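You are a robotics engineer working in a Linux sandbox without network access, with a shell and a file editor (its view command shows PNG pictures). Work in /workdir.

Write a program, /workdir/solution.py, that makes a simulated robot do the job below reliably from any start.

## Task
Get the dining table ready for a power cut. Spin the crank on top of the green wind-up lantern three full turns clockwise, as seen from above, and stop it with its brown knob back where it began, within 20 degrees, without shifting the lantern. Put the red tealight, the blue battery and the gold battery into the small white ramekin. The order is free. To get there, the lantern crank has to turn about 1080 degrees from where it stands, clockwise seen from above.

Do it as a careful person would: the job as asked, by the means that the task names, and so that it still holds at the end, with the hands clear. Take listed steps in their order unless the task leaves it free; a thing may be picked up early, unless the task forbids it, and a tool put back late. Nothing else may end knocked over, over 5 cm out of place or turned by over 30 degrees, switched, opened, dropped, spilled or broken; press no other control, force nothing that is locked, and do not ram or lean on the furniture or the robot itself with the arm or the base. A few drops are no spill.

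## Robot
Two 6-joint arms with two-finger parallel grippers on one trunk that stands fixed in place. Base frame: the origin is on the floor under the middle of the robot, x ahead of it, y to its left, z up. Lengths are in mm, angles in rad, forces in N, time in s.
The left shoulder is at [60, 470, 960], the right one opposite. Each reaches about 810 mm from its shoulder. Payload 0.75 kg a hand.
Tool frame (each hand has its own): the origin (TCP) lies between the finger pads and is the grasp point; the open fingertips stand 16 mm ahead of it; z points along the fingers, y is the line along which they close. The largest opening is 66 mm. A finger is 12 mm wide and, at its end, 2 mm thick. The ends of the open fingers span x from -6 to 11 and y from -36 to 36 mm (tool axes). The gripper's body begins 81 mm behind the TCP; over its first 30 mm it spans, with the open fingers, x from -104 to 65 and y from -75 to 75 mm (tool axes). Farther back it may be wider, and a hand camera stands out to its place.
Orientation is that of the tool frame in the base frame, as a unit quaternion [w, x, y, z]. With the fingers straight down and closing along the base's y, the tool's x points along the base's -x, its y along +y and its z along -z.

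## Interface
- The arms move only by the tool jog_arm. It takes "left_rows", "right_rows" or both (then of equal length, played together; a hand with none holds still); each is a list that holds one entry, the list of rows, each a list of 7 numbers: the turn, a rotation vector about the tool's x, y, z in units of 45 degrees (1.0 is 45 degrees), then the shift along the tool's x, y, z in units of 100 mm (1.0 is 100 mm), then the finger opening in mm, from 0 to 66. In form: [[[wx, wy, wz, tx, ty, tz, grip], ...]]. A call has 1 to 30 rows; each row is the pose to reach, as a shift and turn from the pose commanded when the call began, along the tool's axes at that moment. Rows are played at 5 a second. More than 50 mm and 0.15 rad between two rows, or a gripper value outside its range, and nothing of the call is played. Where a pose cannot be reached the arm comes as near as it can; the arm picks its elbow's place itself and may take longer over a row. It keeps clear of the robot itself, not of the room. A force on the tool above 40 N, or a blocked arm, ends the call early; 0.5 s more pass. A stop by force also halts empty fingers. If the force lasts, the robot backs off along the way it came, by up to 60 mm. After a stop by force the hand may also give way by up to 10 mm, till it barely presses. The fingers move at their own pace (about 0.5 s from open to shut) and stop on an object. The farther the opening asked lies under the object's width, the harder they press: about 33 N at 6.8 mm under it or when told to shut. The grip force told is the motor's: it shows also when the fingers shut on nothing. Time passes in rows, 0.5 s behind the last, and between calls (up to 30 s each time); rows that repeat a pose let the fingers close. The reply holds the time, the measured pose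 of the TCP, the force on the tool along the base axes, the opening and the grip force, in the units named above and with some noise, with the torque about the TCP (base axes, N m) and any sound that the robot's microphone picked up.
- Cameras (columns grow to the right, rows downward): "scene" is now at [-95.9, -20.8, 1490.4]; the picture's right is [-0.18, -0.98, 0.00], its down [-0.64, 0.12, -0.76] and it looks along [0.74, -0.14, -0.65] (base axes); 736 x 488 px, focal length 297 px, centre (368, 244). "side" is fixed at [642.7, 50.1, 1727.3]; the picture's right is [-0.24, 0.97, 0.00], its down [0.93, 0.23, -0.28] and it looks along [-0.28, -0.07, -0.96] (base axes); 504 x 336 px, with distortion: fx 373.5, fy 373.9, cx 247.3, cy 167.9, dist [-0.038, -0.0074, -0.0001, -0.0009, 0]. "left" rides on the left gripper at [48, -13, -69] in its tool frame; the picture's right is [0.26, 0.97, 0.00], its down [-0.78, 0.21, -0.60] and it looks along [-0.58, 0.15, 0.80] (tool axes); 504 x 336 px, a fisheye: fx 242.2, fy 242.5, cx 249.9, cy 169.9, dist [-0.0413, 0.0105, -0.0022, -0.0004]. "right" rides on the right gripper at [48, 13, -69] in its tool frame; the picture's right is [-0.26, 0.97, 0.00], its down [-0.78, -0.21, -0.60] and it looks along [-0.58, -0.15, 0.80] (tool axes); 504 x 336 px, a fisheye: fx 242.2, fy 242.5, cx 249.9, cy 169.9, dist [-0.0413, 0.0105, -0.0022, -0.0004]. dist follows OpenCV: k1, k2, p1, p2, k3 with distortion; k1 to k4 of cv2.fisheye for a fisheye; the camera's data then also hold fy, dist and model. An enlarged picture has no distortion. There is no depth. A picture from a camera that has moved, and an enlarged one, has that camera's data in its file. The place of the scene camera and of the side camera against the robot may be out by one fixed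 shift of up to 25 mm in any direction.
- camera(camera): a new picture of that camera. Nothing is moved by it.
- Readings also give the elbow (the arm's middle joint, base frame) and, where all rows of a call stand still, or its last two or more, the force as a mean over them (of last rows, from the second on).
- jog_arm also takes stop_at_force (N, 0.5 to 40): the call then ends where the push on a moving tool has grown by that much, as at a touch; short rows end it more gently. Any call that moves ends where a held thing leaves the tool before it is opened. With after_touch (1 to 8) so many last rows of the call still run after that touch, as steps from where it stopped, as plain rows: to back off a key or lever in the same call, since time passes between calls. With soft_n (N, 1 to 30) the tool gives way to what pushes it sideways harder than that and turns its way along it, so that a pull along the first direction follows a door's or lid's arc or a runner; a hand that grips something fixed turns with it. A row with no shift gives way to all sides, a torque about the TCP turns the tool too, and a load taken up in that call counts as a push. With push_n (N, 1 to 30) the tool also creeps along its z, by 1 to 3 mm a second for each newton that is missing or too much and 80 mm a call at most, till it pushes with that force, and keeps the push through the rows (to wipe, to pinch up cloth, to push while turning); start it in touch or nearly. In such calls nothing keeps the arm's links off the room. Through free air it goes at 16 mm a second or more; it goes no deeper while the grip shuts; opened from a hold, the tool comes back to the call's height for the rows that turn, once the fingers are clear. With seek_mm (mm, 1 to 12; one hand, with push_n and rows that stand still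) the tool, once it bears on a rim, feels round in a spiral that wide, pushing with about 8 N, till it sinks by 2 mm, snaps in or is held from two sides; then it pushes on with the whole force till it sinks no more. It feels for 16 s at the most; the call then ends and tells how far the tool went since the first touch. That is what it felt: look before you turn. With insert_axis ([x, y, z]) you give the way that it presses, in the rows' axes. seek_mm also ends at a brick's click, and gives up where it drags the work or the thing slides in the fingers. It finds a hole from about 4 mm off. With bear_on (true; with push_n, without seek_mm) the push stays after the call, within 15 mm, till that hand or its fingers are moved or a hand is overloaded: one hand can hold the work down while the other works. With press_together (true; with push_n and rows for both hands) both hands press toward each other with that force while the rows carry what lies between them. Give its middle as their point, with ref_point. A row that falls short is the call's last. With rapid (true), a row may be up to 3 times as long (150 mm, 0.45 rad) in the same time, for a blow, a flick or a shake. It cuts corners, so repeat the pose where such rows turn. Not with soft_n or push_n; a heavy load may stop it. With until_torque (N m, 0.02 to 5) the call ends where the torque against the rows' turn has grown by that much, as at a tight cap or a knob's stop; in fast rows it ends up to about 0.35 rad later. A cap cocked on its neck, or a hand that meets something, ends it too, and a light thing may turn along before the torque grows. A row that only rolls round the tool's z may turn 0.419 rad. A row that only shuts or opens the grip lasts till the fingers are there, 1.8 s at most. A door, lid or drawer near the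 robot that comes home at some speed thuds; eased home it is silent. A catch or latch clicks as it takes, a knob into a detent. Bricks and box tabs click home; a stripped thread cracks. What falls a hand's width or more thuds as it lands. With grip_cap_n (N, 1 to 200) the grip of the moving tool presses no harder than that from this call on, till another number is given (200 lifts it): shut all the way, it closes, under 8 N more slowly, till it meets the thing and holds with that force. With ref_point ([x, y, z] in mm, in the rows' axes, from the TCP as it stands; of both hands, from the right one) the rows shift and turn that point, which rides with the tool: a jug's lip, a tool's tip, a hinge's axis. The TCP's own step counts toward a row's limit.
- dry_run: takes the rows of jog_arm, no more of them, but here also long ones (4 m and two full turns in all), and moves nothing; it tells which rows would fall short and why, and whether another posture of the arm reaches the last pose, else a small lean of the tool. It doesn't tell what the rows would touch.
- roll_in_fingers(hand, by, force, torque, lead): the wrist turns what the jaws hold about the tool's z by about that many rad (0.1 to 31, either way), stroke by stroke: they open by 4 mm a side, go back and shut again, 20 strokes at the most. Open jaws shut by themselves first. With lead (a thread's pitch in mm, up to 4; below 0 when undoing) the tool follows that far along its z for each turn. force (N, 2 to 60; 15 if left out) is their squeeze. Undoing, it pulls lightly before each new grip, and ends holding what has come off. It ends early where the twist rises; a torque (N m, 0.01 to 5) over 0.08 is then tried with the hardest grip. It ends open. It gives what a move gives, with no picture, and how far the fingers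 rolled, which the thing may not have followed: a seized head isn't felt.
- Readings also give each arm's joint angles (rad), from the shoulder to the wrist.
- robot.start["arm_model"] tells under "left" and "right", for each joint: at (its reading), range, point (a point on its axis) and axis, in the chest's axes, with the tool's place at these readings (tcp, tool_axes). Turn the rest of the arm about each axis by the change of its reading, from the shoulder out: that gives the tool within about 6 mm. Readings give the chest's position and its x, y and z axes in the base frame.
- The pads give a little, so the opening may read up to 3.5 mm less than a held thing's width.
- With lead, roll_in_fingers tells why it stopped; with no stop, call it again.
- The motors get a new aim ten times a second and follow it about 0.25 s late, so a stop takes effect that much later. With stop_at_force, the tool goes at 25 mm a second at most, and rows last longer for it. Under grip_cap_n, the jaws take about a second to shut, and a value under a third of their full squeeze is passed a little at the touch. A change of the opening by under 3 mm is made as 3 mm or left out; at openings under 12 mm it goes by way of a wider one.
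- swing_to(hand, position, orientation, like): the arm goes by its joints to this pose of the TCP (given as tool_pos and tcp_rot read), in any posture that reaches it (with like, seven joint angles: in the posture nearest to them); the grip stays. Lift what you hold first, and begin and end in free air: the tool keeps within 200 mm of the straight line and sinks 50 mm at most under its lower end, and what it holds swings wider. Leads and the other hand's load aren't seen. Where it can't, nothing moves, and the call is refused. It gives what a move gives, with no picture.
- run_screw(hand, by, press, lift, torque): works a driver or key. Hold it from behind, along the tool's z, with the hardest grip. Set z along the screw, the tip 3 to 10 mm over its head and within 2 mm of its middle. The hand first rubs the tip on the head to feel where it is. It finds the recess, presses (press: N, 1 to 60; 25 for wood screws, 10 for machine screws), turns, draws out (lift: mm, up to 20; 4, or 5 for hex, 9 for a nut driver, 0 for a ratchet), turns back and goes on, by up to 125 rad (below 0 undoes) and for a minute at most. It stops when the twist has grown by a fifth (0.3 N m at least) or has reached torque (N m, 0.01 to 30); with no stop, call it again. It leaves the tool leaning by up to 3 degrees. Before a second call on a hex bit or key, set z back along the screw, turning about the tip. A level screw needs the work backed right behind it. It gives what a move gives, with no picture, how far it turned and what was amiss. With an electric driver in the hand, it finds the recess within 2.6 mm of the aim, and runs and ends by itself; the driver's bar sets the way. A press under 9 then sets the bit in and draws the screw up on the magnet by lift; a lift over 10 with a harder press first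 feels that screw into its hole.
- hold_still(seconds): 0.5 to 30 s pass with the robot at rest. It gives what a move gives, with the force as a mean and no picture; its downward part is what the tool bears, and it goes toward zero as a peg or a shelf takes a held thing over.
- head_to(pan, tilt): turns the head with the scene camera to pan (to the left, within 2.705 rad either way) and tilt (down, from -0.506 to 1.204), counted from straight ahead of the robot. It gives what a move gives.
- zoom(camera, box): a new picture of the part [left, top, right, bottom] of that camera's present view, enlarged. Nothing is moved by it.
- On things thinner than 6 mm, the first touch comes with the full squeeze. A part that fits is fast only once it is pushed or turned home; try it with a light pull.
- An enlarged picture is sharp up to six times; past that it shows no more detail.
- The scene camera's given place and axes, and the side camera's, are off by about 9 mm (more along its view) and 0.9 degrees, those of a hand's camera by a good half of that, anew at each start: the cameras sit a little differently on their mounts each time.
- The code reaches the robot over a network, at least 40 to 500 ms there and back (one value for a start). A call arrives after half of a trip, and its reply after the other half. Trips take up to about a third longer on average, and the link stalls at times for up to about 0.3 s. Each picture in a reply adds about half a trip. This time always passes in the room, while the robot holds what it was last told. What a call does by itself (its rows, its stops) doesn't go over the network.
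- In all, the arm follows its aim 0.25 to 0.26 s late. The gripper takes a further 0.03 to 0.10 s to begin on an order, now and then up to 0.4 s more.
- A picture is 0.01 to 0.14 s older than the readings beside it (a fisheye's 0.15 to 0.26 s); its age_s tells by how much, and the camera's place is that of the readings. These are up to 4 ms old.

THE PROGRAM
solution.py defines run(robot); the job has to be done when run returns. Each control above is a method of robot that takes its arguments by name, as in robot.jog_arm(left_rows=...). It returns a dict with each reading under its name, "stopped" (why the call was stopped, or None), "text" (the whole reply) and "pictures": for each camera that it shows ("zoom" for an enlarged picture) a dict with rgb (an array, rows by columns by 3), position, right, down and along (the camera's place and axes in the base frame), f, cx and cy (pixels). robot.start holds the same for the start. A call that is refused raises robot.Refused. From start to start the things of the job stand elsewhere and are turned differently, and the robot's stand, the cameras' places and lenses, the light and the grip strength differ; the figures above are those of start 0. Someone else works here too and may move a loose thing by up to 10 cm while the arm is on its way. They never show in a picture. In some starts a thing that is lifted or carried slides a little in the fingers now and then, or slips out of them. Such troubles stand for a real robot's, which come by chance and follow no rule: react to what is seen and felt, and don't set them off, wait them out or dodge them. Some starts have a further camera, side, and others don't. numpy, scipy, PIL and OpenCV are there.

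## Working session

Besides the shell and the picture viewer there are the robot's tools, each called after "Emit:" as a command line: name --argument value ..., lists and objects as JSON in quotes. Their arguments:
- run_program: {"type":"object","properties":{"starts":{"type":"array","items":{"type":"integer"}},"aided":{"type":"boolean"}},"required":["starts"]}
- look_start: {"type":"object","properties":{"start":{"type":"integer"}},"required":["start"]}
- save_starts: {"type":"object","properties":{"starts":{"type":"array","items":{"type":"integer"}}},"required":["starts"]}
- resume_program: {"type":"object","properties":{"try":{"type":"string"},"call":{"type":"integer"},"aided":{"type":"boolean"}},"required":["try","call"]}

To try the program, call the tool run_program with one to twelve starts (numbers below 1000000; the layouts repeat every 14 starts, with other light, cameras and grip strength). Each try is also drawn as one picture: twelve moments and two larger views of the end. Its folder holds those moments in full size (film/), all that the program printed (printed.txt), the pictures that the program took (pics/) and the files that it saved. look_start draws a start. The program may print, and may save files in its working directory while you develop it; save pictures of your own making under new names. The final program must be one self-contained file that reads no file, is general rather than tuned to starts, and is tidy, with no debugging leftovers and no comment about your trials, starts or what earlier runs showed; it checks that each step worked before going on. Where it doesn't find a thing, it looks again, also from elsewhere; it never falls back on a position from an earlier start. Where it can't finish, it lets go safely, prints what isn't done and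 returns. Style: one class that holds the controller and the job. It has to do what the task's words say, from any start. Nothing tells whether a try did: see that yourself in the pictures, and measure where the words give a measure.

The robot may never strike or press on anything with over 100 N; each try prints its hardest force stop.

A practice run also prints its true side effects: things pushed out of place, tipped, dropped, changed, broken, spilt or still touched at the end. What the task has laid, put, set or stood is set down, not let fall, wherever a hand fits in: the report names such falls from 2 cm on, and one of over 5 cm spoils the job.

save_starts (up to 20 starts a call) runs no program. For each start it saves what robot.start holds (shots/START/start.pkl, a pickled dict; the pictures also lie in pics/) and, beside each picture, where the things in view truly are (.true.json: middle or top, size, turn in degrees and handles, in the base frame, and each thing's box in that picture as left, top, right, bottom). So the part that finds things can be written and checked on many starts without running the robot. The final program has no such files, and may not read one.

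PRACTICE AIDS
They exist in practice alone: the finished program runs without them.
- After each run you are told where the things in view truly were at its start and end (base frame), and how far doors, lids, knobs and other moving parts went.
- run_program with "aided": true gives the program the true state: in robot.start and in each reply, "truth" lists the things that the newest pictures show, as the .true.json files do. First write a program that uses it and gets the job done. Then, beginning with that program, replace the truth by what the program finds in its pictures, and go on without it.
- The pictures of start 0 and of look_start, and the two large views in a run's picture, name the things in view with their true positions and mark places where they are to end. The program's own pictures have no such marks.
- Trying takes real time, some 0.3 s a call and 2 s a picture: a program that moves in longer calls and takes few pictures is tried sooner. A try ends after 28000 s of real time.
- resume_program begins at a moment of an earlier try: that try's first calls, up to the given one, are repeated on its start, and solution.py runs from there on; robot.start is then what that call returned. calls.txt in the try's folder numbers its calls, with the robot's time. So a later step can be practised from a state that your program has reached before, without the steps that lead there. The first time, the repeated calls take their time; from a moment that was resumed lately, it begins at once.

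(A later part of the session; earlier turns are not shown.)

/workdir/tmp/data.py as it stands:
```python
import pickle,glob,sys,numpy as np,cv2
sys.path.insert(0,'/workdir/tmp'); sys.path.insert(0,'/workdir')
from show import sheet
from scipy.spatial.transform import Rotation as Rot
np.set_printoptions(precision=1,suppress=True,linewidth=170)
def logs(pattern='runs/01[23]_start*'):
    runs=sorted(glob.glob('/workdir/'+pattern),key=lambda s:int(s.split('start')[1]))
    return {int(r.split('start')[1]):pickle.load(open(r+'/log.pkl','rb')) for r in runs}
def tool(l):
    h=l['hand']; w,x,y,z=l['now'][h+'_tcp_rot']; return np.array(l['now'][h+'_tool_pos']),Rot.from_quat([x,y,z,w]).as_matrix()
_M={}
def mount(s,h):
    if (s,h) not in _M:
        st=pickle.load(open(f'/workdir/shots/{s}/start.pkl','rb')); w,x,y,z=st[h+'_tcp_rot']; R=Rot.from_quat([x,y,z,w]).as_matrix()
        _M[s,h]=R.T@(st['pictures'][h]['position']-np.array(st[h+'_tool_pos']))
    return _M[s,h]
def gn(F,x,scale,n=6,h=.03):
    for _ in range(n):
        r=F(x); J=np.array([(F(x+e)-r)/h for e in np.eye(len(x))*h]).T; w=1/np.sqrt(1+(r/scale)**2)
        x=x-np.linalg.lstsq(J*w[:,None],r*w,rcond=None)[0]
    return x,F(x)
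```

```bash
cd /workdir && sed -n 420,820p main.py
```

```text
    def level_posture(self, hand, tips, heading):
        """The posture, camera up and wrist bent only sideways, with the fingertips' middle there and that heading."""
        azimuth = np.radians(self.bearing(hand, tips))
        q = np.array([azimuth, 1.0, 0.9, np.pi / 2, heading - azimuth, np.pi / 2])
        free = [0, 1, 2, 4, 5]

        def miss(q):
            p, R = self.tool_at(hand, q)
            return np.r_[p + R @ (5, 0, 16) - tips, 100 * R[2, 1], 100 * (np.arctan2(R[1, 2], R[0, 2]) - heading)]

        for _ in range(12):
            r = miss(q)
            if np.abs(r).max() < 0.02:
                return q if q[2] > 0 else None
            J = np.array([(miss(q + e) - r) / 1e-4 for e in np.eye(6)[free] * 1e-4]).T
            q[free] -= np.clip(np.linalg.lstsq(J, r, rcond=None)[0], -0.3, 0.3)
        return None

    def bearing(self, hand, point):
        d = point[:3] - self.shoulder[hand]
        return np.degrees(np.arctan2(d[1], d[0]))

    def nearer_hand(self, point):
        return min(HANDS, key=lambda h: norm(point[:3] - self.shoulder[h]))

    def beside_lantern(self, angle, distance):
        """A place on the table, in that direction from the lantern."""
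        return np.r_[self.where["lantern"][:2], self.table] + rot_z(np.radians(angle)) @ (distance, 0, 0)

    def clearance(self, hand, q, apart_from=None, table=False):
        """The least gap between the forearm, the hand with its load, and the known things."""
        p, R = self.tool_at(hand, q)
        parts = [finger_points(self.grip[hand]), GRIPPER_BODY] + ([self.load()] if self.held else [])
        elbow = self.shoulder[hand] + self.links[0] * (rot_z(q[0]) @ rot_y(q[1]))[:, 2]
        forearm = np.linspace(p - self.links[2] * R[:, 2], elbow, 8)
        points = np.vstack([p + np.vstack(parts) @ R.T, forearm])
        thickness = np.r_[np.zeros(len(points) - 8), np.full(8, 35)]
        gaps = [points[:, 2] - self.table] if table and self.table else [np.full(len(points), 1e3)]
        for name, x in self.where.items():
            if name != apart_from:
                top = x[2] + {"lantern": 64, "ramekin": 1}.get(name, 8)
                out, over = norm(points[:, :2] - x[:2], axis=1) - THINGS[name]["radius"], points[:, 2] - top
                gaps.append(np.hypot(np.maximum(out, 0), np.maximum(over, 0)) + np.minimum(np.maximum(out, over), 0))
        return (np.array(gaps) - thickness).min()

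    def load(self):
        """Points on the held thing, in the tool frame."""
        return self.held["middle"] + THINGS[self.held["name"]]["body"] @ self.held["axes"].T

    # ------------------------------------------------------------ motion

    def aim_for(self, hand, q):
        """The command that lets the soft joints come to rest at q."""
        falling = self.falling[hand]
        lag = self.lag[hand][falling, range(6)]
        lag[1] += falling[1] * 1e-4 * (self.links[0] * np.sin(q[1]) + self.links[1] * np.sin(q[1] + q[2]))
        return q - self.offset[hand] - lag

    def take_control(self, hand):
        """Commands the arm to where it is, so that later rows start from a known pose."""
        self.settle()
        self.sent[hand] = self.aim_for(hand, self.posture(hand))
        p, R = self.tool_at(hand, self.sent[hand])
        x, y, z, w = Rotation.from_matrix(R).as_quat()
        self.now = self.robot.swing_to(hand=hand, position=p.tolist(), orientation=[w, x, y, z],
                                       like=self.now[hand + "_joint angles"])

    def jog(self, hand, aims, **options):
        p0, R0 = self.tool_at(hand, self.sent[hand])
        rows = [np.r_[rotvec(R0.T @ R) / (np.pi / 4), R0.T @ (p - p0) / 100, self.grip[hand]].tolist()
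                for p, R in (self.tool_at(hand, q) for q in aims)]
        self.now = self.robot.jog_arm(**{hand + "_rows": [rows]}, **options)
        self.sent[hand] = aims[-1]
        if self.now["stopped"] or "out of reach" in self.now["text"]:
            raise RuntimeError(f"the {hand} arm stopped: {self.now['stopped'] or 'out of reach'}")

    def set_grip(self, hand, opening):
        self.grip[hand] = opening
        self.jog(hand, [self.sent[hand]] * 2, grip_cap_n=GRIP_N)

    def follow(self, hand, path):
        """Takes the arm through these postures."""
        if any(q is None for q in path):
            raise RuntimeError(f"the {hand} arm can't take a pose on its way")
        mark, aims = self.posture(hand), [self.sent[hand]]
        for q in path:
            moved = np.abs(q - mark) > (0.0008, 0.0008, 0.0015, 0.004, 0.003, 0.004)
            self.falling[hand] = np.where(moved, q < mark, self.falling[hand]).astype(int)
            mark = np.where(moved, q, mark)
            aim = self.aim_for(hand, q)
            (p0, R0), (p1, R1) = self.tool_at(hand, aims[-1]), self.tool_at(hand, aim)
            n = int(max(norm(p1 - p0) / 45, norm(rotvec(R0.T @ R1)) / 0.14)) + 1
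            aims += list(np.linspace(aims[-1], aim, n + 1)[1:])
        del aims[0]
        while aims:
            # A call shouldn't end with the wrist straight, where its two rolling joints line up.
            n = len(aims) if len(aims) <= 30 else max(range(15, 31), key=lambda n: (abs(aims[n - 1][4]) > 0.15, n))
            self.jog(hand, aims[:n])
            del aims[:n]

    def straight(self, hand, p, R, step):
        p0, R0 = self.pose(hand)
        w = rotvec(R0.T @ R)
        n = int(max(norm(p - p0) / step, norm(w) / 0.08)) + 1
        return [self.joints(hand, p0 + (p - p0) * s, R0 @ turn(w * s)) for s in np.linspace(0, 1, n + 1)[1:]]

    def move(self, hand, p, R, step=10.0, within=np.inf):
        """A slow, straight move through free air, from whose miss the joints' lag is learnt."""
        for _ in range(3):
            start, path = self.posture(hand), self.straight(hand, p, R, step)
            self.follow(hand, path)
            miss = np.clip(self.posture(hand) - path[-1], -0.006, 0.006)
            self.lag[hand][self.falling[hand], range(6)] += 0.5 * miss * (np.abs(path[-1] - start) > 0.002)
            if norm((self.pose(hand)[0] - p) * (1, 1, 0.3)) < within:
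                return

    def lower(self, hand, p, R):
        """A slow, straight move that may end on a touch."""
        try:
            self.follow(hand, self.straight(hand, p, R, 5))
        except RuntimeError:
            self.take_control(hand)
            if norm(self.pose(hand)[0] - p) > 12:
                raise

    def touch_down(self, hand, p, R):
        """Lowers the fingertips to p and on, till they rest lightly on the table. Gives where that is."""
        for goal in p - np.outer(range(0, 17, 4), UP):
            before = self.pose(hand)[0][2]
            self.lower(hand, goal, R)
            height = self.pose(hand)[0][2]
            if height - goal[2] > (3 if before - height < 2 else 7):
                break
        p = np.r_[p[:2], height]
        self.lower(hand, p - 2 * UP, R)
        return p

    @staticmethod
    def sweep(*stops):
        path = []
        for a, b in zip(stops, stops[1:]):
            n = int(np.abs((b - a) / (0.06, 0.06, 0.08, 0.13, 0.13, 0.13)).max()) + 1
            path += list(np.linspace(a, b, n + 1)[1:])
        return path

    def travel(self, hand, goal):
        """Goes to a posture by the lowest route that keeps clear. A load goes straight, over the table, if it can."""
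        if goal is None:
            raise RuntimeError(f"the {hand} arm can't reach its goal")
        start, lift = self.posture(hand), np.array([0, -1, 0, 0, 0, 0])
        routes = [self.sweep(start, goal)]
        routes += [self.sweep(start, start + by * lift, goal + by * lift, goal) for by in (0.1, 0.2, 0.3, 0.45, 0.6)]
        if self.held:
            line = self.straight(hand, *self.tool_at(hand, goal), 20)
            if all(q is not None for q in line) and np.abs(np.diff([start] + line, axis=0)).max() < 0.5:
                routes.insert(0, line)
        ends = min(self.clearance(hand, q, table=True) for q in (start, goal))
        wanted = min(ends - 4, 20 if self.held else 45)
        self.follow(hand, max(routes, key=lambda path: min(wanted, *(self.clearance(hand, q, table=True) for q in path))))

    def park(self, hand):
        side = 1 if hand == "left" else -1
        goal = self.joints(hand, self.shoulder[hand] + (260, -60 * side, 110), rot_z(-0.23 * side) @ rot_y(np.pi))
        if np.abs(goal - self.posture(hand)).max() > 0.15:
            self.travel(hand, goal)

    def back_off(self, hand, gap):
        """Lifts the hand if it is nearer than gap to anything, and bends the wrist its usual way."""
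        start, (p, R) = self.posture(hand), self.pose(hand)
        if self.clearance(hand, start, table=True) > gap and start[4] > 0.3:
            return
        path = self.straight(hand, p + 70 * unit(UP - R[:, 2]), R, 8)
        if R[2, 2] > -0.5 or any(q is None for q in path):
            lifted = start - (0, 0.15, 0, 0, 0, 0)
            bent = np.r_[lifted[:4], max(lifted[4], 0.5), lifted[5]]
            path = list(np.linspace(start, lifted, 8)[1:]) + self.sweep(lifted, bent)
        self.follow(hand, path)

    def withdraw(self, hand):
        self.back_off(hand, 60)
        self.park(hand)

    def hover(self, hand, point, distance):
        """Points the hand at a place from that far above it."""
        def cost(plan):
            q, pitch = plan
            return 30 * pitch ** 2 + 2 * q[5] ** 2 + 0.02 * max(50 - self.clearance(hand, q), 0) ** 2

        frames = tool_frames(self.bearing(hand, point) + np.arange(-60, 61, 20), range(0, 61, 5), [0])
        plans = [(self.joints(hand, point - distance * R[:, 2], R, 585), pitch) for R, pitch, _ in frames]
        self.travel(hand, min((p for p in plans if p[0] is not None), key=cost, default=[None])[0])

    # ------------------------------------------------------------ seeing

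    def zoom(self, camera, centre, radius):
        """An enlarged picture of a place, with its camera's corrected data and a mask of what the fingers hide.
        For a hand's camera, the place and the data are in the tool frame."""
        view = self.camera[camera]
        size = np.array(view["rgb"].shape[1::-1]) - 1
        half = min(view["f"] * np.arctan(radius / norm(centre - view["position"])), size.min() / 2)
        middle = np.clip(project(view, centre)[0], half, size - half)
        box = [int(v) for v in (*(middle - half), *(middle + half))]
        pic, fingers = self.robot.zoom(camera=camera, box=box)["pictures"]["zoom"], []
        if camera in HANDS:
            p, R = self.read_pose(camera)
            pic = carried(pic, -R.T @ p, R.T)
            if camera in self.camera_shift:
                fingers = [finger(self.now[camera + "_width"], side, 62) for side in (1, -1)]
        pic = carried(pic, self.camera_shift.get(camera, 0), np.eye(3))
        return dict(pic, hidden=fill(pic, fingers, 6))

    def settle(self):
        self.now = self.robot.hold_still(seconds=0.5)

    def look(self, camera, centre, radius):
        """An enlarged picture of a place in the base frame."""
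        if camera not in HANDS:
            return self.zoom(camera, centre, radius)
        self.settle()
        p, R = self.pose(camera)
        return carried(self.zoom(camera, R.T @ (centre - p), radius), p, R)

    def look_at_fingers(self, hand):
        self.settle()
        return self.zoom(hand, 12 * UP, 52)

    def calibrate_camera(self, hand):
        """Finds from the look of the fingers where the hand's camera truly sits. The pictures from several places
        are merged by their brightest pixels, which leaves the dark fingers on a bright ground."""
        self.camera_shift.pop(hand, None)
        self.set_grip(hand, 44)
        side, pictures = 1 if hand == "left" else -1, []
        for angle in (95 + 9 * self.tries, 120 + 9 * self.tries):
            self.hover(hand, self.beside_lantern(side * angle, 200), 130)
            pictures.append(self.look_at_fingers(hand))
        self.hover(hand, self.where["ramekin"][:3], 85)
        pictures.append(self.look_at_fingers(hand))
        pic = dict(pictures[0], rgb=np.max([p["rgb"] for p in pictures], 0))
        mask, score = colour_of("fingers", pic)
        fingers = [finger(self.now[hand + "_width"], side, 45) for side in (1, -1)]
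        guesses = [align(pic, mask, fingers, np.array([0, 0, z, 0, 0, 0]), 14) for z in (-9, 0, 9)]
        fits = [fit(pic, [(f, score) for f in fingers], guess, (8, 8, 8, 0.01, 0.01, 0.01), (40, 20, 10, 5, 3),
                    np.zeros(6)) for guess in guesses]
        x, match = max(fits, key=lambda f: f[1][:, 0].min())
        if match[:, 0].min() < 0.5 - 0.02 * self.tries:
            raise RuntimeError(f"the {hand} fingers don't show clearly")
        self.camera_shift[hand] = -x[:3]

    def calibrate_arm(self, hand, x, same_place=False):
        """Refines the joints' offsets by a sighting of a thing that stands upright (and, if so told, where it stood
        at the sighting before). Gives the thing's pose under the new offsets."""
        sightings = self.sightings[hand]
        p, R = self.pose(hand)
        visit = sightings[-1][0] if same_place else len(sightings)
        sightings.append((visit, self.posture(hand) - self.offset[hand], R.T @ (x[:3] - p), R.T @ axes_of(x)[:, 2]))
        visits = np.array([s[0] for s in sightings])

        def misses(offset):
            poses = [self.tool_at(hand, s[1] + offset) for s in sightings]
            places = np.array([p + R @ s[2] for (p, R), s in zip(poses, sightings)])
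            leans = np.array([(R @ s[3])[:2] for (_, R), s in zip(poses, sightings)])
            spread = places - [places[visits == v].mean(0) for v in visits]
            return np.r_[spread.ravel(), np.degrees(leans).ravel() / 0.8, np.degrees(offset) / (1.2, 1, 1.6, 3.5, 3, 3.5)]

        self.offset[hand] = least_squares(misses, self.offset[hand], loss="soft_l1", f_scale=1.5, x_scale=0.01).x
        p1, R1 = self.pose(hand)
        return np.r_[p1 + R1 @ R.T @ (x[:3] - p), 0, 0, x[5] + np.degrees(rotvec(R1 @ R.T)[2])]

    def see(self, camera, name, x, slack):
        """The pose of a thing that is expected within slack of x, and the picture; None if it isn't seen."""
        shape, by_hand = THINGS[name], camera in HANDS
        pic = self.look(camera, x[:3], shape["radius"] + 8 + slack)
        if self.held and by_hand:
            p, R = self.pose(camera)
            pic["hidden"] |= fill(pic, [p + self.load() @ R.T], 6)
        doubt = (15, 15, 15, 3, 3, 15) if by_hand else (15, 15, 0.1, 0.3, 0.3, 15)
        if name == "ramekin":
            return fit_rim(pic, x, slack, slack * by_hand, doubt), pic
        for guess in [align(pic, colour_of(name, pic)[0], [shape["mark"]], x, slack)] + spot(pic, name, x[2])[:3]:
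            seen = fit_mark(pic, name, shape["mark"], at_height(pic, guess, x[2]), doubt)
            if seen is not None and abs(seen[2] - x[2]) < 25 + slack / 2:
                return seen, pic
        return None, pic

    def see_ramekin(self, hand, slack=27):
        seen, _ = self.see(hand, "ramekin", self.where["ramekin"], slack)
        if seen is None:
            raise RuntimeError(f"the {hand} hand doesn't see the ramekin")
        x = self.where["ramekin"] = self.calibrate_arm(hand, seen)
        self.table_for[hand] = x[2] - THINGS["ramekin"]["height"]
        return x

    def see_lantern(self, camera, x, slack, swing, doubt=(15, 15, 15, 3, 3, 15)):
        return fit_lantern(self.look(camera, x[:3] - 25 * UP, 95 + slack), x, slack, swing, doubt)

    def find_lantern(self):
        """Turns the head till it shows the lantern, whose size tells its distance and so the table's height."""
        for pan, tilt in ((0, 0.85), (0, 0.6), (0.6, 0.8), (-0.6, 0.8)):
            self.robot.head_to(pan=pan, tilt=tilt)
            self.camera["scene"] = self.robot.camera(camera="scene")["pictures"]["scene"]
            pic = carried(self.camera["scene"], self.camera_shift["scene"], np.eye(3))
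            for pixels in patches(colour_of("lantern", pic)[0], 9)[:5]:
                depth = pic["f"] * 2 * THINGS["lantern"]["radius"] / (np.ptp(pixels[:, 0]) + 4)
                top = pic["position"] + depth * rays(pic, (pixels.min(0) + pixels.max(0)) / 2)[0] + 85 * UP
                offset = top - self.shoulder[self.nearer_hand(top)]
                if norm(offset) > 1000 or offset[2] > 200:
                    continue
                x = self.see_lantern("scene", np.r_[top, 0, 0, 0], 70, 180, (60, 60, 60, 1, 1, 15))
                if x is not None:
                    self.where["lantern"] = x * (1, 1, 1, 0, 0, 1)
                    self.table = x[2] - THINGS["lantern"]["height"]
                    return
        raise RuntimeError("the lantern isn't seen")

    def find_in(self, camera, pic, name):
        """Checks the likely patches of a wide picture closely, and gives the pose of the one that is the thing."""
        covers = [placed(np.vstack([LANTERN_BASE, LANTERN_CAP]), self.where["lantern"])]
        if name != "ramekin":
            covers.append(placed(lathe((RAMEKIN_MOUTH, 0), (RAMEKIN_FLOOR, -RAMEKIN_DEPTH)), self.where["ramekin"]))
        if camera not in HANDS:
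            covers += [p + np.vstack([finger_points(66), GRIPPER_BODY]) @ R.T for p, R in map(self.pose, HANDS)]
        pic = dict(pic, hidden=pic["hidden"] | fill(pic, covers))
        for rough in spot(pic, name, self.table + THINGS[name]["height"])[:6]:
            if norm(rough[:3] - self.shoulder[self.nearer_hand(rough)]) < 850:
                x, close = self.see(camera, name, rough, 27)
                if x is not None and (name == "ramekin" or not self.in_ramekin(x)):
                    return reversed_battery(x) if name in BATTERIES and bare_end_evidence(close, x) < 0 else x
        return None

    def survey(self):
        """Parks the arms and finds afresh, with the head's camera, the ramekin and what lies outside it."""
        for hand in HANDS:
            self.park(hand)
        wide = self.look("scene", self.beside_lantern(0, 0), 420)
        for name in ("ramekin", *LOOSE):
            x = self.find_in("scene", wide, name)
            self.where.pop(name, None)
            if x is not None:
                self.where[name] = x
            elif name == "ramekin":
                self.search(name)

    def search(self, name):
        """Seeks a thing with the hands' cameras, all round the lantern."""
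        for angle in (180, 130, 70, 20, -20, -70, -130):
            place = self.beside_lantern(angle + 7 * self.tries, 180)
            hand = self.nearer_hand(place)
            self.park(HANDS[hand == "left"])
            self.hover(hand, place, 240)
            x = self.find_in(hand, self.look(hand, place, 300), name)
            if x is not None:
                self.where[name] = x
                return self.park(hand)
        raise RuntimeError(f"the {name} isn't seen")

    # ------------------------------------------------------------ filling the ramekin

    def in_ramekin(self, x):
        return norm(x[:2] - self.where["ramekin"][:2]) < RAMEKIN_MOUTH

    def strain(self, hand, p, R):
        """A cost of stretching the arm: near its full length, the joints' friction reads as a large force."""
        return (0.2 + 0.1 * self.tries) * max(norm(p - self.links[2] * R[:, 2] - self.shoulder[hand]) - 565, 0)

    def grasp_point(self, name, R):
        """Where in the tool frame the thing's middle comes to lie when the fingertips reach just down to the table."""
        tips = finger(THINGS[name]["width"] + 4, 1, 0)
        lowest = (np.vstack([tips, tips * (1, -1, 1)]) - (2, 0, 16)) @ R[2]
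        return np.array([2, 0, 16 + (THINGS[name]["height"] - 0.5 + lowest.min()) / R[2, 2]])

    def plan_grasp(self, hand, name, x):
        """The cost and the orientation of the best grasp. It leans about as the arm will have to at the ramekin."""
        far = norm(self.where["ramekin"][:2] - self.shoulder[hand][:2])
        release = np.arcsin(np.clip((far - 575) / self.links[2], 0, 0.5))
        lean = release * (0.7 if name in BATTERIES else 0.9) + 0.1 * (self.tries // 2)
        yaws, rolls = ((x[5], x[5] + 180), range(-28, 29, 4)) if name in BATTERIES else (range(0, 360, 10), (-7, 0, 7))
        best = np.inf, None
        for R, pitch, roll in tool_frames(yaws, range(-45, 51, 5), rolls):
            cost = 30 * (pitch - lean) ** 2 + 80 * roll ** 2 + 35 * release ** 2
            if cost > best[0] or (GRIPPER_BODY - self.grasp_point(name, R)).dot(R[2]).min() < 0:
                continue
            postures = [self.joints(hand, x[:3] - s * R[:, 2], R, 588) for s in (9, 50, 95)]
            if any(q is None for q in postures):
                continue
            gap = min(self.clearance(hand, q, apart_from=name) for q in postures)
            cost += 0.4 * postures[0][5] ** 2 + 0.03 * max(22 - gap, 0) ** 2 + self.strain(hand, x[:3] - 9 * R[:, 2], R)
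            if gap > 2 and cost < best[0]:
                best = cost, R
        return best

    def hand_for(self, name):
        return min(HANDS, key=lambda hand: self.plan_grasp(hand, name, self.where[name])[0])

    def close_in(self, hand, name, x):
        """Brings the open fingers to just above the thing, following it if it is moved. Gives its pose and the tool's."""
        near, evidence = False, 0
        for _ in range(8):
            if near:
                self.move(hand, x[:3] - R @ (2, 0, 38), R)
            else:
                R = self.plan_grasp(hand, name, x)[1]
```

```bash
cd /workdir && sed -n 820,1200p main.py; cat dev.py; cat mk.sh
```

```text
                R = self.plan_grasp(hand, name, x)[1]
                if R is None:
                    raise RuntimeError(f"the {hand} hand finds no grasp on the {name}")
                self.travel(hand, self.joints(hand, x[:3] - 95 * R[:, 2], R))
            seen, pic = self.see(hand, name, x, 12 if near else 30)
            if seen is None:
                raise RuntimeError(f"the {name} isn't where it was")
            level = self.table_for[hand] + THINGS[name]["height"]
            seen = at_height(pic, seen, level + np.clip(0.35 * (seen[2] - level), -3, 6))
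            twist = wrapped(seen[5] - x[5], 180) if name in BATTERIES else 0
            if name in BATTERIES and abs(wrapped(seen[5] - x[5])) > 90:
                seen = reversed_battery(seen)
            moved = norm(seen[:3] - x[:3]) > (10 if near else 25) or abs(twist) > 15
            if name in BATTERIES:
                evidence = bare_end_evidence(pic, seen) + (0 if moved else evidence)
                if evidence < 0:
                    seen, evidence = reversed_battery(seen), -evidence
            x = self.where[name] = seen
            R = rot_z(np.radians(twist)) @ R
            if near and not moved:
                return x, R
            near = not moved
        raise RuntimeError(f"the {name} doesn't stay in its place")

    def holds(self, hand, name):
        return -5 < self.now[hand + "_width"] - THINGS[name]["width"] < 3

    def pick(self, hand, name):
        self.set_grip(hand, THINGS[name]["width"] + 15)
        x, R = self.close_in(hand, name, self.where[name])
        middle = self.grasp_point(name, R)
        self.move(hand, x[:3] - R @ (middle + 14 * UP), R, within=2)
        p = self.touch_down(hand, x[:3] - R @ middle, R)
        self.held = dict(hand=hand, name=name, middle=middle, axes=R.T @ axes_of(x), source=(p, R))
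        del self.where[name]
        self.contents.pop(name, None)
        self.set_grip(hand, 0)
        if not self.holds(hand, name):
            raise RuntimeError(f"the fingers missed the {name}")
        self.move(hand, p + 64 * unit(UP - R[:, 2]), R)

    def check_load(self, hand):
        """Makes sure that the thing is still held, and sees how it sits in the fingers."""
        held = self.held
        pic = self.look_at_fingers(hand)
        if not self.holds(hand, held["name"]):
            raise RuntimeError(f"the {held['name']} has slipped")
        mark = THINGS[held["name"]]["mark"] @ held["axes"].T
        x = fit_mark(pic, held["name"], mark, np.r_[held["middle"], 0, 0, 0], (6, 0.5, 2, 1, 5, 1))
        if x is not None:
            held.update(middle=x[:3], axes=axes_of(x) @ held["axes"])

    def ramekin_relief(self):
        """The heights, from the rim, that hand and load must stay above: a 1 mm grid about the ramekin's middle."""
        grid = np.stack(np.mgrid[-100:101, -100:101], -1)
        relief = np.interp(norm(grid, axis=-1) + 3, (RAMEKIN_FLOOR - 1, RAMEKIN_MOUTH), (-RAMEKIN_DEPTH, 2))
        for name, x in self.contents.items():
            along, across = np.moveaxis(np.abs((grid - x[:2]) @ rot_z(np.radians(x[5]))[:2, :2]), -1, 0)
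            if self.held["name"] not in BATTERIES:
                covered, top = True, 7.3
            elif name in BATTERIES:
                # A battery rolls aside when its flank is touched, so only its ridge counts.
                covered, top = (along < 26) & (across < 4), 7
            else:
                covered, top = np.hypot(along, across) < 20, 7.5
            relief = np.where(covered, np.maximum(relief, x[2] + top), relief)
        return relief

    def misplacement(self, spots, length):
        """A cost for each spot in the ramekin: the batteries belong side by side, and the tealight on both."""
        across, others = unit(np.cross(UP, length))[:2], list(self.contents.values())
        if self.held["name"] not in BATTERIES:
            return 0.2 * norm(spots - np.mean([x[:2] for x in others] or 0, 0), axis=1) ** 2
        if not others:
            return 0.2 * (np.abs(spots @ across) - 13) ** 2
        askew = wrapped(np.degrees(np.arctan2(length[1], length[0])) - others[0][5], 180)
        return 0.02 * askew ** 2 + 0.2 * np.maximum(15 - np.abs((spots - others[0][:2]) @ across), 0) ** 2

    def plan_release(self, hand):
        """The pose of the tool that brings the load lowest into the ramekin, level and clear of the wall."""
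        name, middle, axes = (self.held[k] for k in ("name", "middle", "axes"))
        rim, relief, now = self.where["ramekin"][:3], self.ramekin_relief(), self.posture(hand)
        points = np.vstack([self.load(), finger_points(THINGS[name]["width"] + 6)]) - middle
        spots = np.array([s for s in itertools.product(range(-15, 16, 3), repeat=2) if norm(s) < 16])
        best = np.inf, None, None
        for R, pitch, roll in tool_frames(range(0, 360, 10), range(-35, 41, 5), range(-28, 29, 7)):
            slope = np.degrees(abs(np.arcsin(R[2] @ axes[:, 0])) if name in BATTERIES
                               else np.arccos(min(R[2] @ axes[:, 2], 1)))
            if slope > 30 or self.joints(hand, rim - 25 * UP - R @ middle, R, 595) is None:
                continue
            around = points @ R.T
            cells = np.clip(np.round(spots[:, None] + around[:, :2]).astype(int) + 100, 0, 200)
            heights = (relief[cells[..., 0], cells[..., 1]] - around[:, 2]).max(1) + 2
            costs = heights + self.misplacement(spots, R @ axes[:, 0]) + 0.01 * slope ** 2 + 4 * (pitch ** 2 + roll ** 2)
            k = costs.argmin()
            p = rim + np.r_[spots[k], heights[k]] - R @ middle
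            cost = costs[k] + self.strain(hand, p, R)
            postures = [self.joints(hand, at, R, 586) for at in (p, self.above_rim(p, R))] if cost < best[0] else [None]
            if all(q is not None for q in postures):
                gap = self.clearance(hand, postures[0], apart_from="ramekin")
                cost += 1.5 * norm((postures[0] - now)[3:]) + 0.03 * max(25 - gap, 0) ** 2
                if cost < best[0]:
                    best = cost, p, R
        if best[1] is None:
            raise RuntimeError(f"the {hand} hand doesn't reach into the ramekin")
        return best[1:]

    def above_rim(self, p, R):
        """The place on the way to a release from which the load clears the rim."""
        way = unit(UP - R[:, 2])
        lowest = p[2] + (np.vstack([self.load(), finger_points(self.grip[self.held["hand"]])]) @ R[2]).min()
        return p + way * (self.where["ramekin"][2] + 18 - lowest) / way[2]

    def place(self, hand):
        """Sets the load down in the ramekin. Gives its pose, from the middle of the rim."""
        p, R = self.plan_release(hand)
        for _ in range(4):
            above, turned = self.above_rim(p, R), R
            self.travel(hand, self.joints(hand, above, R))
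            self.see_ramekin(hand)
            self.check_load(hand)
            p, R = self.plan_release(hand)
            if norm(self.above_rim(p, R) - self.pose(hand)[0]) < 25 and norm(rotvec(R.T @ turned)) < 0.4:
                break
        else:
            raise RuntimeError("the ramekin doesn't stay in its place")
        above = self.above_rim(p, R)
        self.move(hand, above, R, within=2)
        self.lower(hand, p, R)
        length = R @ self.held["axes"][:, 0]
        middle = p + R @ self.held["middle"] - self.where["ramekin"][:3]
        self.let_go()
        self.move(hand, above, R, step=8)
        return np.r_[middle, 0, 0, np.degrees(np.arctan2(length[1], length[0]))]

    def let_go(self):
        (hand, name), self.held = (self.held["hand"], self.held["name"]), None
        self.set_grip(hand, np.clip(self.now[hand + "_width"], THINGS[name]["width"], 60) + 6)

    def inspect(self, hand, name, expected):
        """Looks into the ramekin and notes how the contents lie. Tells whether the thing shows there."""
        self.set_grip(hand, CRANK_OPENING)
        self.hover(hand, self.where["ramekin"][:3], 75)
        rim = np.r_[self.see_ramekin(hand)[:3], 0, 0, 0]
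        for other, x in {**self.contents, name: expected}.items():
            if other in BATTERIES:
                x = np.r_[x[:2], THINGS[other]["height"] - RAMEKIN_DEPTH, x[3:]]
            seen, pic = self.see(hand, other, rim + x, 25)
            if seen is not None and self.in_ramekin(seen):
                seen = at_height(pic, seen, (rim + x)[2])
                ways = (seen, reversed_battery(seen)) if other in BATTERIES else (seen,)
                self.contents[other] = min(ways, key=lambda way: norm((way - rim)[:2])) - rim
            else:
                shown = colour_of(other, pic)[0] & fill(pic, [placed(lathe((RAMEKIN_MOUTH, 0)), rim)])
                if shown.sum() > 100 * pixels_per_mm(pic, (rim + x)[:3]) ** 2:
                    self.contents[other] = x
        self.park(hand)
        return name in self.contents

    def put_away(self, name):
        self.survey()
        if name not in self.where:
            if self.inspect(self.nearer_hand(self.where["ramekin"]), name, np.array([0, 0, -20, 0, 0, 0])):
                return
            self.search(name)
        hand = self.hand_for(name)
        self.pick(hand, name)
        laid = self.place(hand)
        if not self.inspect(hand, name, laid):
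            self.survey()
            if name in self.where:
                raise RuntimeError(f"the {name} lies outside the ramekin")
            self.contents[name] = laid
            print(f"The {name} was set down in the ramekin and isn't seen outside, but its colour doesn't show inside.")

    # ------------------------------------------------------------ winding the lantern

    def knob_posture(self, hand, x, stance, rise=0.0):
        """A stance is the knob's angle, the hand's yaw, and the knob's place ahead of and left of the fingertips."""
        angle, yaw, ahead, left = stance
        heading = np.radians(self.bearing(hand, x) + yaw)
        knob = placed(np.array([CRANK, 0, 46 + rise]), np.r_[x[:3], 0, 0, angle])
        return self.level_posture(hand, knob - rot_z(heading) @ (ahead, left, 0), heading)

    def stance(self, hand, x, angle, side, press):
        """The stance nearest to that of STROKES which the arm reaches, with the finger that far into the knob."""
        def made(yaw, ahead):
            beside = np.sqrt(KNOB_RADIUS ** 2 - ahead ** 2) if ahead > 0 else KNOB_RADIUS + 0.085 * ahead
            left = beside - CRANK_OPENING / 2 - press * np.cos(np.radians(yaw)) ** 2
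            return np.array([angle, side * yaw, ahead, side * left])

        def reached(yaw, ahead):
            q = self.knob_posture(hand, x, made(yaw, ahead))
            return q is not None and q[2] > 0.6

        course = wrapped(side * (angle - 90 - self.bearing(hand, x)) - 90) + 90
        courses, yaws, aheads = STROKES[side]
        wanted, ahead = np.interp(course, courses, yaws), np.interp(course, courses, aheads)
        while ahead < -4 and not reached(0, ahead):
            ahead += 1
        if reached(wanted, ahead):
            return made(wanted, ahead)
        yaw = 0.0
        for step in wanted / 2 ** np.arange(1, 8):
            if reached(yaw + step, ahead):
                yaw += step
        return made(yaw, ahead)

    def stroke(self, hand, x, side, rest, end):
        """Pushes the knob round to the angle end with the inside of one finger. Gives the new stance of rest."""
        def between(a, b, rise):
            n = int(np.abs((b - a) / (6, 4, 6, 9)).max()) + 1
            return [self.knob_posture(hand, x, s, rise) for s in np.linspace(a, b, n + 1)[1:]]

        angles = np.linspace(x[5] + 2, end, int(abs(x[5] + 2 - end) / 6) + 2)
        pushes = [self.stance(hand, x, angle, side, 4) for angle in angles]
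        behind, off = self.stance(hand, x, x[5] + 8, side, -8), self.stance(hand, x, end, side, -14)
        after = np.array([end, -12, -6, 0])
        # The finger sinks a little as it pushes, so that its friction presses the lantern down.
        path = [self.knob_posture(hand, x, s, rise) for s, rise in zip(pushes, np.linspace(5, -2, len(pushes)))]
        self.follow(hand, between(rest, behind, 5) + path + between(pushes[-1], off, -2) + between(off, after, -2))
        return after

    def measure_lantern(self, hand):
        """Views the lantern from three sides, which also calibrates the arm for the postures of the winding."""
        x = self.where["lantern"]
        for k, (yaw, back, up) in enumerate(((15, 110, 85), (35, 50, 90), (-35, 50, 90))):
            heading = np.radians(self.bearing(hand, x) + yaw)
            self.travel(hand, self.level_posture(hand, x[:3] + rot_z(heading) @ (-back, 0, up), heading))
            seen = self.see_lantern(hand, x, 25 if k else 45, 40 if k else 180)
            if seen is None:
                raise RuntimeError(f"the {hand} hand doesn't see the lantern")
            x = self.where["lantern"] = self.calibrate_arm(hand, seen, same_place=k > 0)
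        if self.knob is None:
            self.knob, self.knob_goal = x[5], x[5] - WINDING
        self.knob += wrapped(x[5] - self.knob)
        return np.r_[x[:5], self.knob]

    def wind(self):
        self.find_lantern()
        hand = self.nearer_hand(self.where["lantern"])
        self.set_grip(hand, CRANK_OPENING)
        x = self.measure_lantern(hand)
        rest = np.array([x[5], 15, -10, 0])
        self.travel(hand, self.knob_posture(hand, x, rest, 45))
        self.follow(hand, [self.knob_posture(hand, x, rest, rise) for rise in (36, 27, 18, 9, 2)])
        last = {side: self.knob_goal + 5 for side in STROKES}      # aimed short at first, then by what is missing
        for _ in range(16):
            if x[5] < self.knob_goal + 6:
                break
            phase = (self.bearing(hand, x) + 180 - x[5]) % 360      # 0 with the knob nearest to the shoulder
            side = -1 if 80 <= phase < 260 else 1
            end = max(x[5] - ((98 if side > 0 else 278) - phase) % 360, last[side])
            self.knob = (x[5] + end) / 2
            rest = self.stroke(hand, x, side, rest, end)
            seen = self.see_lantern(hand, np.r_[x[:5], end], 0, 45, (6, 6, 1.5, 0.3, 0.3, 15))
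            if seen is None or abs(seen[5] - end) > 30:
                raise RuntimeError("the knob didn't follow the finger")
            x = np.r_[(x[:2] + seen[:2]) / 2, x[2:5], seen[5]]
            self.knob = x[5]
            if end == last[side]:
                last[side] -= x[5] - self.knob_goal
        self.follow(hand, [self.knob_posture(hand, x, rest, rise) for rise in (9, 18, 27, 36, 45)])
        self.withdraw(hand)
        self.wound = abs(self.knob - self.knob_goal) < 17
        if self.knob > self.knob_goal and not self.wound:
            raise RuntimeError("the crank is short of its three turns")

    # ------------------------------------------------------------ the job

    def prepare(self):
        """Finds the lantern and the ramekin, and brings both arms and the head's camera to agree on the ramekin."""
        for hand in HANDS:
            self.take_control(hand)
            self.park(hand)
        self.find_lantern()
        self.survey()
        before, by_hand = self.where["ramekin"], []
        for hand in HANDS:
            self.calibrate_camera(hand)
            by_hand.append(self.see_ramekin(hand, 54)[:3])
            self.park(hand)
        self.survey()
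        after = self.where["ramekin"]
        if norm(after[:3] - before[:3]) > 10:
            raise RuntimeError("the ramekin has been moved")
        shift = np.mean(by_hand, 0) - after[:3]
        self.camera_shift["scene"] += shift
        self.table += shift[2]
        for x in self.where.values():
            x[:3] += shift

    def recover(self):
        """Sets down what is held where it came from, and parks the arms."""
        for hand in HANDS:
            self.take_control(hand)
        if self.held:
            hand, (p, R) = self.held["hand"], self.held["source"]
            if self.now[hand + "_width"] > 6 and norm(self.pose(hand)[0] - p) > 10:
                self.back_off(hand, 12)
                self.travel(hand, self.joints(hand, p + 64 * unit(UP - R[:, 2]), R))
                self.lower(hand, p, R)
            self.let_go()
        for hand in HANDS:
            self.withdraw(hand)

    def attempt(self, step, *arguments):
        """Tries a step several times, clearing up after each failure. Tells whether it worked."""
        for self.tries in range(8):
            if not self.tidy:
                break
            try:
                step(*arguments)
                return True
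            except (RuntimeError, self.robot.Refused) as trouble:
                print("Trouble:", trouble)
            self.tidy = any(self.recovers() for _ in range(5))
        return False

    def recovers(self):
        try:
            self.recover()
            return True
        except (RuntimeError, self.robot.Refused) as trouble:
            print("Trouble while clearing up:", trouble)
            return False

    def fill_order(self):
        """The batteries go below the tealight, and first the one whose arm has to stretch farther to the ramekin."""
        def stretch(name):
            return norm(self.where["ramekin"][:3] - self.shoulder[self.hand_for(name)]) if name in self.where else 0

        return sorted(BATTERIES, key=stretch, reverse=True) + ["red tealight"]

    def check_table(self):
        """Puts away whatever still, or again, lies outside the ramekin."""
        self.survey()
        for name in LOOSE:
            if name in self.where or name not in self.contents:
                self.put_away(name)

    def run(self):
        if self.attempt(self.prepare):
            for name in self.fill_order():
                self.attempt(self.put_away, name)
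            self.attempt(self.wind)
            self.attempt(self.check_table)
        undone = [f"the {name} isn't in the ramekin" for name in LOOSE
                  if name in self.where or name not in self.contents]
        undone += [] if self.wound else ["the crank doesn't stand at three full turns"]
        print("Not done: " + "; ".join(undone) if undone else "Done.")


def run(robot):
    PowerCut(robot).run()


# ======== development hooks
import pickle, time
np.set_printoptions(precision=1, suppress=True, linewidth=200)
LOG = []; _fit = fit; _fit_mark = fit_mark
def I(v): return str(np.round(np.asarray(v, float)).astype(int).tolist()).replace(' ', '')
def fit(pic, parts, x, *a, **k):
    y, m = _fit(pic, parts, x, *a, **k)
    if LOG[-1]['by'].startswith('look_at_fingers<calib'): LOG[-1]['pic']=dict(LOG[-1]['pic'],rgb=pic['rgb'])
    LOG[-1]['fits'].append(dict(x0=np.array(x, float), x=y.copy(), m=m, parts=[p for p, _ in parts], cam={k: pic[k] for k in ('position', 'right', 'down', 'along')}, hidden=np.packbits(pic['hidden'])))
    return y, m
def fit_mark(pic, name, *a):
    y = _fit_mark(pic, name, *a); LOG[-1]['fits'][-1].update(name=name, ok=y is not None); return y
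class Dev(PowerCut):
    def zoom(self, camera, centre, radius):
        import inspect as _i
        pic = super().zoom(camera, centre, radius)
        LOG.append(dict(pic=dict(pic, hidden=None), cam=camera, fits=[], by='<'.join(f.function for f in _i.stack()[1:7] if f.function != 'look'), t=self.now['time_s'], truth=self.now.get('truth'),
                        q=self.posture(camera) if camera in HANDS else None, pose=self.pose(camera) if camera in HANDS else None, width=self.now.get(camera + '_width')))
        return pic
    def prepare(self):
        super().prepare(); print('table', I([self.table, *self.table_for.values()]))
    def close_in(self, hand, name, x):
        n = len(LOG); y, R = super().close_in(hand, name, x)
        print(name[:4], hand[0], 'n%d' % (len(LOG) - n), I(np.degrees(np.arcsin(R[2, :2]))), end=' '); return y, R
    def let_go(self):
        h = self.held['hand']; p, R = self.pose(h); m = p + R @ self.held['middle'] - self.where['ramekin'][:3]
        print('w%.0f' % self.now[h + '_width'], 'rel', I(m + (0, 0, 32.8)), I(np.degrees(np.arcsin(R[2, :2]))), end=' '); super().let_go()
    def touch_down(self, hand, p, R):
        q = super().touch_down(hand, p, R); print('td%.0f F%s' % ((q - p)[2], I(self.now[hand + '_contact_force'])), end=' '); return q
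    def inspect(self, hand, name, x):
        ok = super().inspect(hand, name, x); print('in', *[I(v[[0, 1, 2, 5]] + (0, 0, 32.8, 0)) for v in self.contents.values()]); return ok
    def stroke(self, hand, x, side, rest, end):
        print(f'{self.knob_goal + 1080 - x[5]:.0f}', end=' '); return super().stroke(hand, x, side, rest, end)
    def wind(self):
        super().wind(); print(f'({self.knob_goal + 1080 - self.knob:.0f})')
def run(robot):
    try: Dev(robot).run()
    finally: pickle.dump(LOG, open('log.pkl', 'wb'))
#!/bin/bash
cd /workdir && cat main.py dev.py > solution.py && python3 -m py_compile solution.py && echo built
```

```bash
cd /workdir && ls; ls tmp | head -80; cat tmp/t9.py; echo ------; cat tmp/t10.py; echo -----; cat tmp/ls.py; echo ----; cat tmp/fits.py; echo ----; cat tmp/multi.py
```

```text
__pycache__
base.py
core.py
dev.py
exp1.py
exp10.py
exp11.py
exp12.py
exp13.py
exp14.py
exp15.py
exp2.py
exp3.py
exp4.py
exp5.py
exp6.py
exp7.py
exp8.py
exp9.py
main.py
mk.sh
pics
runs
see.py
shots
solution.py
start0
tmp
vis.py
a.png
b.png
bat.py
cover.pkl
cover.py
cover2.py
data.py
ed.py
edit1.py
edit2.py
edit3.py
edit4.py
edit5.py
fing.pkl
fing.py
fing2.py
fing3.py
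fits.py
fr.py
k.py
lan.py
ls.py
main_v1.py
mont.py
multi.py
obj.py
obs.pkl
obs.py
off.py
ram.py
ramcases.pkl
scene0.png
scene1.png
scene2.png
show.py
summ.py
t0.py
t1.py
t10.py
t11.py
t12.py
t13.py
t14.py
t15.py
t2.py
t3.py
t4.py
t5.py
t6.py
t7.pkl
t7.py
t8.py
t9.pkl
t9.py
trk.py
trk2.py
from fits import *
from multiprocessing import Pool
cv2.setNumThreads(1)
def job(r):
    log=pickle.load(open(r+'/log.pkl','rb')); out=[]
    for i,l in enumerate(log):
        fs=[f for f in l['fits'] if f.get('name') in M.LOOSE]
        if not fs or 'check_load' in l['by']: continue
        f=fs[-1] if fs[-1]['ok'] else fs[0]; name=f['name']; shape=M.THINGS[name]
        pic=dict(l['pic'],**f['cam']); pic['hidden']=np.unpackbits(f['hidden'])[:pic['rgb'][...,0].size].reshape(pic['rgb'].shape[:2])>0
        x=f['x0']; mask,score=M.colour_of(name,pic); hand=l['cam']!='scene'
        res=[]
        for g in [M.align(pic,mask,[shape['mark']],x,15)]+M.spot(pic,name,x[2])[:3]:
            g[:3]=M.on_level(pic,M.project(pic,g[:3]),x[2]); s=M.pixels_per_mm(pic,g[:3])
            y,((e,v),)=M.fit(pic,[(shape['mark'],score)],g,(15,15,15,3,3,15) if hand else (15,15,.1,.3,.3,15),[max(3,round(mm*s)) for mm in (5,2.5,1.2,0)])
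            b=[M.placed(shape['mark'],y)]; a=M.fill(pic,b)&~pic['hidden']; ring=M.fill(pic,b,int(6*s))&~M.fill(pic,b,max(int(2*s),1))&~pic['hidden']
            res.append((e,v,mask[a].mean() if a.any() else 0,mask[ring].mean() if ring.any() else 1,y))
        e,v,ins,ring,y=max(res,key=lambda o:(o[0]+o[2]-o[3])*(o[1]>.35))
        by=[b for b in ('close_in','inspect','survey','search') if b in l['by']]
        out.append((r.split('/')[-1]+f':{i}',name[:4],l['cam'][0],(by+['?'])[0]+('W' if 'see_near' in l['by'] and i and 'see_near' in log[i-1]['by'] and not log[i-1]['fits'][-1].get('ok') else ''),e,v,ins,ring,y[2]-x[2],f['ok']))
    return out
if __name__=='__main__':
    with Pool(2) as p: R=sum(p.map(job,sorted(glob.glob('/workdir/runs/'+sys.argv[1]))),[])
    pickle.dump(R,open('t9.pkl','wb'))
    for k in sorted({(o[1],o[3]) for o in R}):
        A=np.array([o[4:9] for o in R if (o[1],o[3])==k and o[6]>.3])
        if len(A): print(k,len(A),'of',sum((o[1],o[3])==k for o in R),*[str(np.round(np.percentile(A[:,j],[0,10,50,100]),2).tolist()) for j in (0,2,3)],np.percentile(A[:,4],[0,50,100]))
------
from fits import *
R=pickle.load(open('t9.pkl','rb'))
sel=[o for o in R if eval(sys.argv[1])]
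print(len(sel))
if len(sel)>32: sel=[sel[i] for i in np.linspace(0,len(sel)-1,32).astype(int)]
ims=[];L={}
for o in sel:
    r,i=o[0].split(':'); 
    if r not in L: L={r:load(r)}
    l=L[r][int(i)]; fs=[f for f in l['fits'] if f.get('name') in M.LOOSE]; f=fs[-1] if fs[-1]['ok'] else fs[0]; name=f['name']; shape=M.THINGS[name]
    pic=dict(l['pic'],**f['cam']); pic['hidden']=np.unpackbits(f['hidden'])[:pic['rgb'][...,0].size].reshape(pic['rgb'].shape[:2])>0
    x=f['x0']; mask,score=M.colour_of(name,pic); hand=l['cam']!='scene'; g=M.align(pic,mask,[shape['mark']],x,15);g[:3]=M.on_level(pic,M.project(pic,g[:3]),x[2]); s=M.pixels_per_mm(pic,g[:3])
    y,((e,v),)=M.fit(pic,[(shape['mark'],score)],g,(15,15,15,3,3,15) if hand else (15,15,.1,.3,.3,15),[max(3,round(mm*s)) for mm in (5,2.5,1.2,0)])
    im=pic['rgb'].copy(); cs,_=cv2.findContours(mask.astype(np.uint8),cv2.RETR_LIST,cv2.CHAIN_APPROX_NONE); cv2.drawContours(im,cs,-1,(255,0,255),1)
    cv2.polylines(im,[(M.silhouette(pic,M.placed(shape['mark'],y))*16).astype(np.int32)],True,(0,255,0),1,cv2.LINE_AA,4)
    c=np.clip(M.project(pic,y[:3])[0],0,im.shape[0]).astype(int); h=int(36*s); im=np.pad(im,((h,h),(h,h),(0,0)))[c[1]:c[1]+2*h,c[0]:c[0]+2*h]
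    ims.append((im,r.split('start')[1]+f':{i} e{e:.2f} i{o[6]:.2f} z{y[2]:.0f}'))
sheet(ims,8,230,'a.png')
-----
from fits import *
log=load(sys.argv[1]); o=[]
for i,l in enumerate(log):
    b=l['by'].split('<'); 
    if l['cam']!='scene' or len(sys.argv)>2: o.append(f"{i}{l['cam'][0]}:"+','.join(f.get('name','L')[:3]+('' if f.get('ok',True) else '!') for f in l['fits'][-2:]))
print(' '.join(o))
----
import sys,glob; sys.path.insert(0,'/workdir/tmp'); sys.path.insert(0,'/workdir')
from data import *
import main as M
def draw(l,i):
    im=l['pic']['rgb'].copy(); txt=f"{i} {l['cam'][0]} {l['t']:.0f}s"
    fits=l['fits'][-1:] if 'lantern' in l['by'].split('<')[0] else l['fits']
    for f in fits:
        pic=dict(l['pic'],**f['cam']); col=(0,255,0) if f.get('ok',True) else (255,0,255)
        for p in f['parts']: cv2.polylines(im,[(np.clip(M.silhouette(pic,M.placed(p,f['x'])),-3000,3000)*16).astype(np.int32)],True,col,2 if im.shape[0]>600 else 1,cv2.LINE_AA,4)
        txt+=' '+f.get('name','')[:4]+str(np.round(f['m'].ravel()*10).astype(int).tolist()).replace(', ',' ')
    return im,txt
def load(r): return pickle.load(open(glob.glob(f'/workdir/runs/{r}')[-1]+'/log.pkl','rb'))
if __name__=='__main__':
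    log=load(sys.argv[1]); sel=eval(sys.argv[2]) if len(sys.argv)>2 else range(len(log))
    cols=int(sys.argv[3]) if len(sys.argv)>3 else 8
    print(len(log)); sheet([draw(log[i],i) for i in sel if i<len(log)],cols,min(1840//cols,500),'/workdir/tmp/a.png')
----
from fits import *
ims=[]
for a in sys.argv[2:]:
    r,sel=a.split(':'); log=load(r)
    for i in eval('['+sel+']'):
        im,t=draw(log[i],i); ims.append((im,r.split('start')[1]+':'+t))
c=int(sys.argv[1]); sheet(ims,c,min(1840//c,460),'/workdir/tmp/a.png')
```

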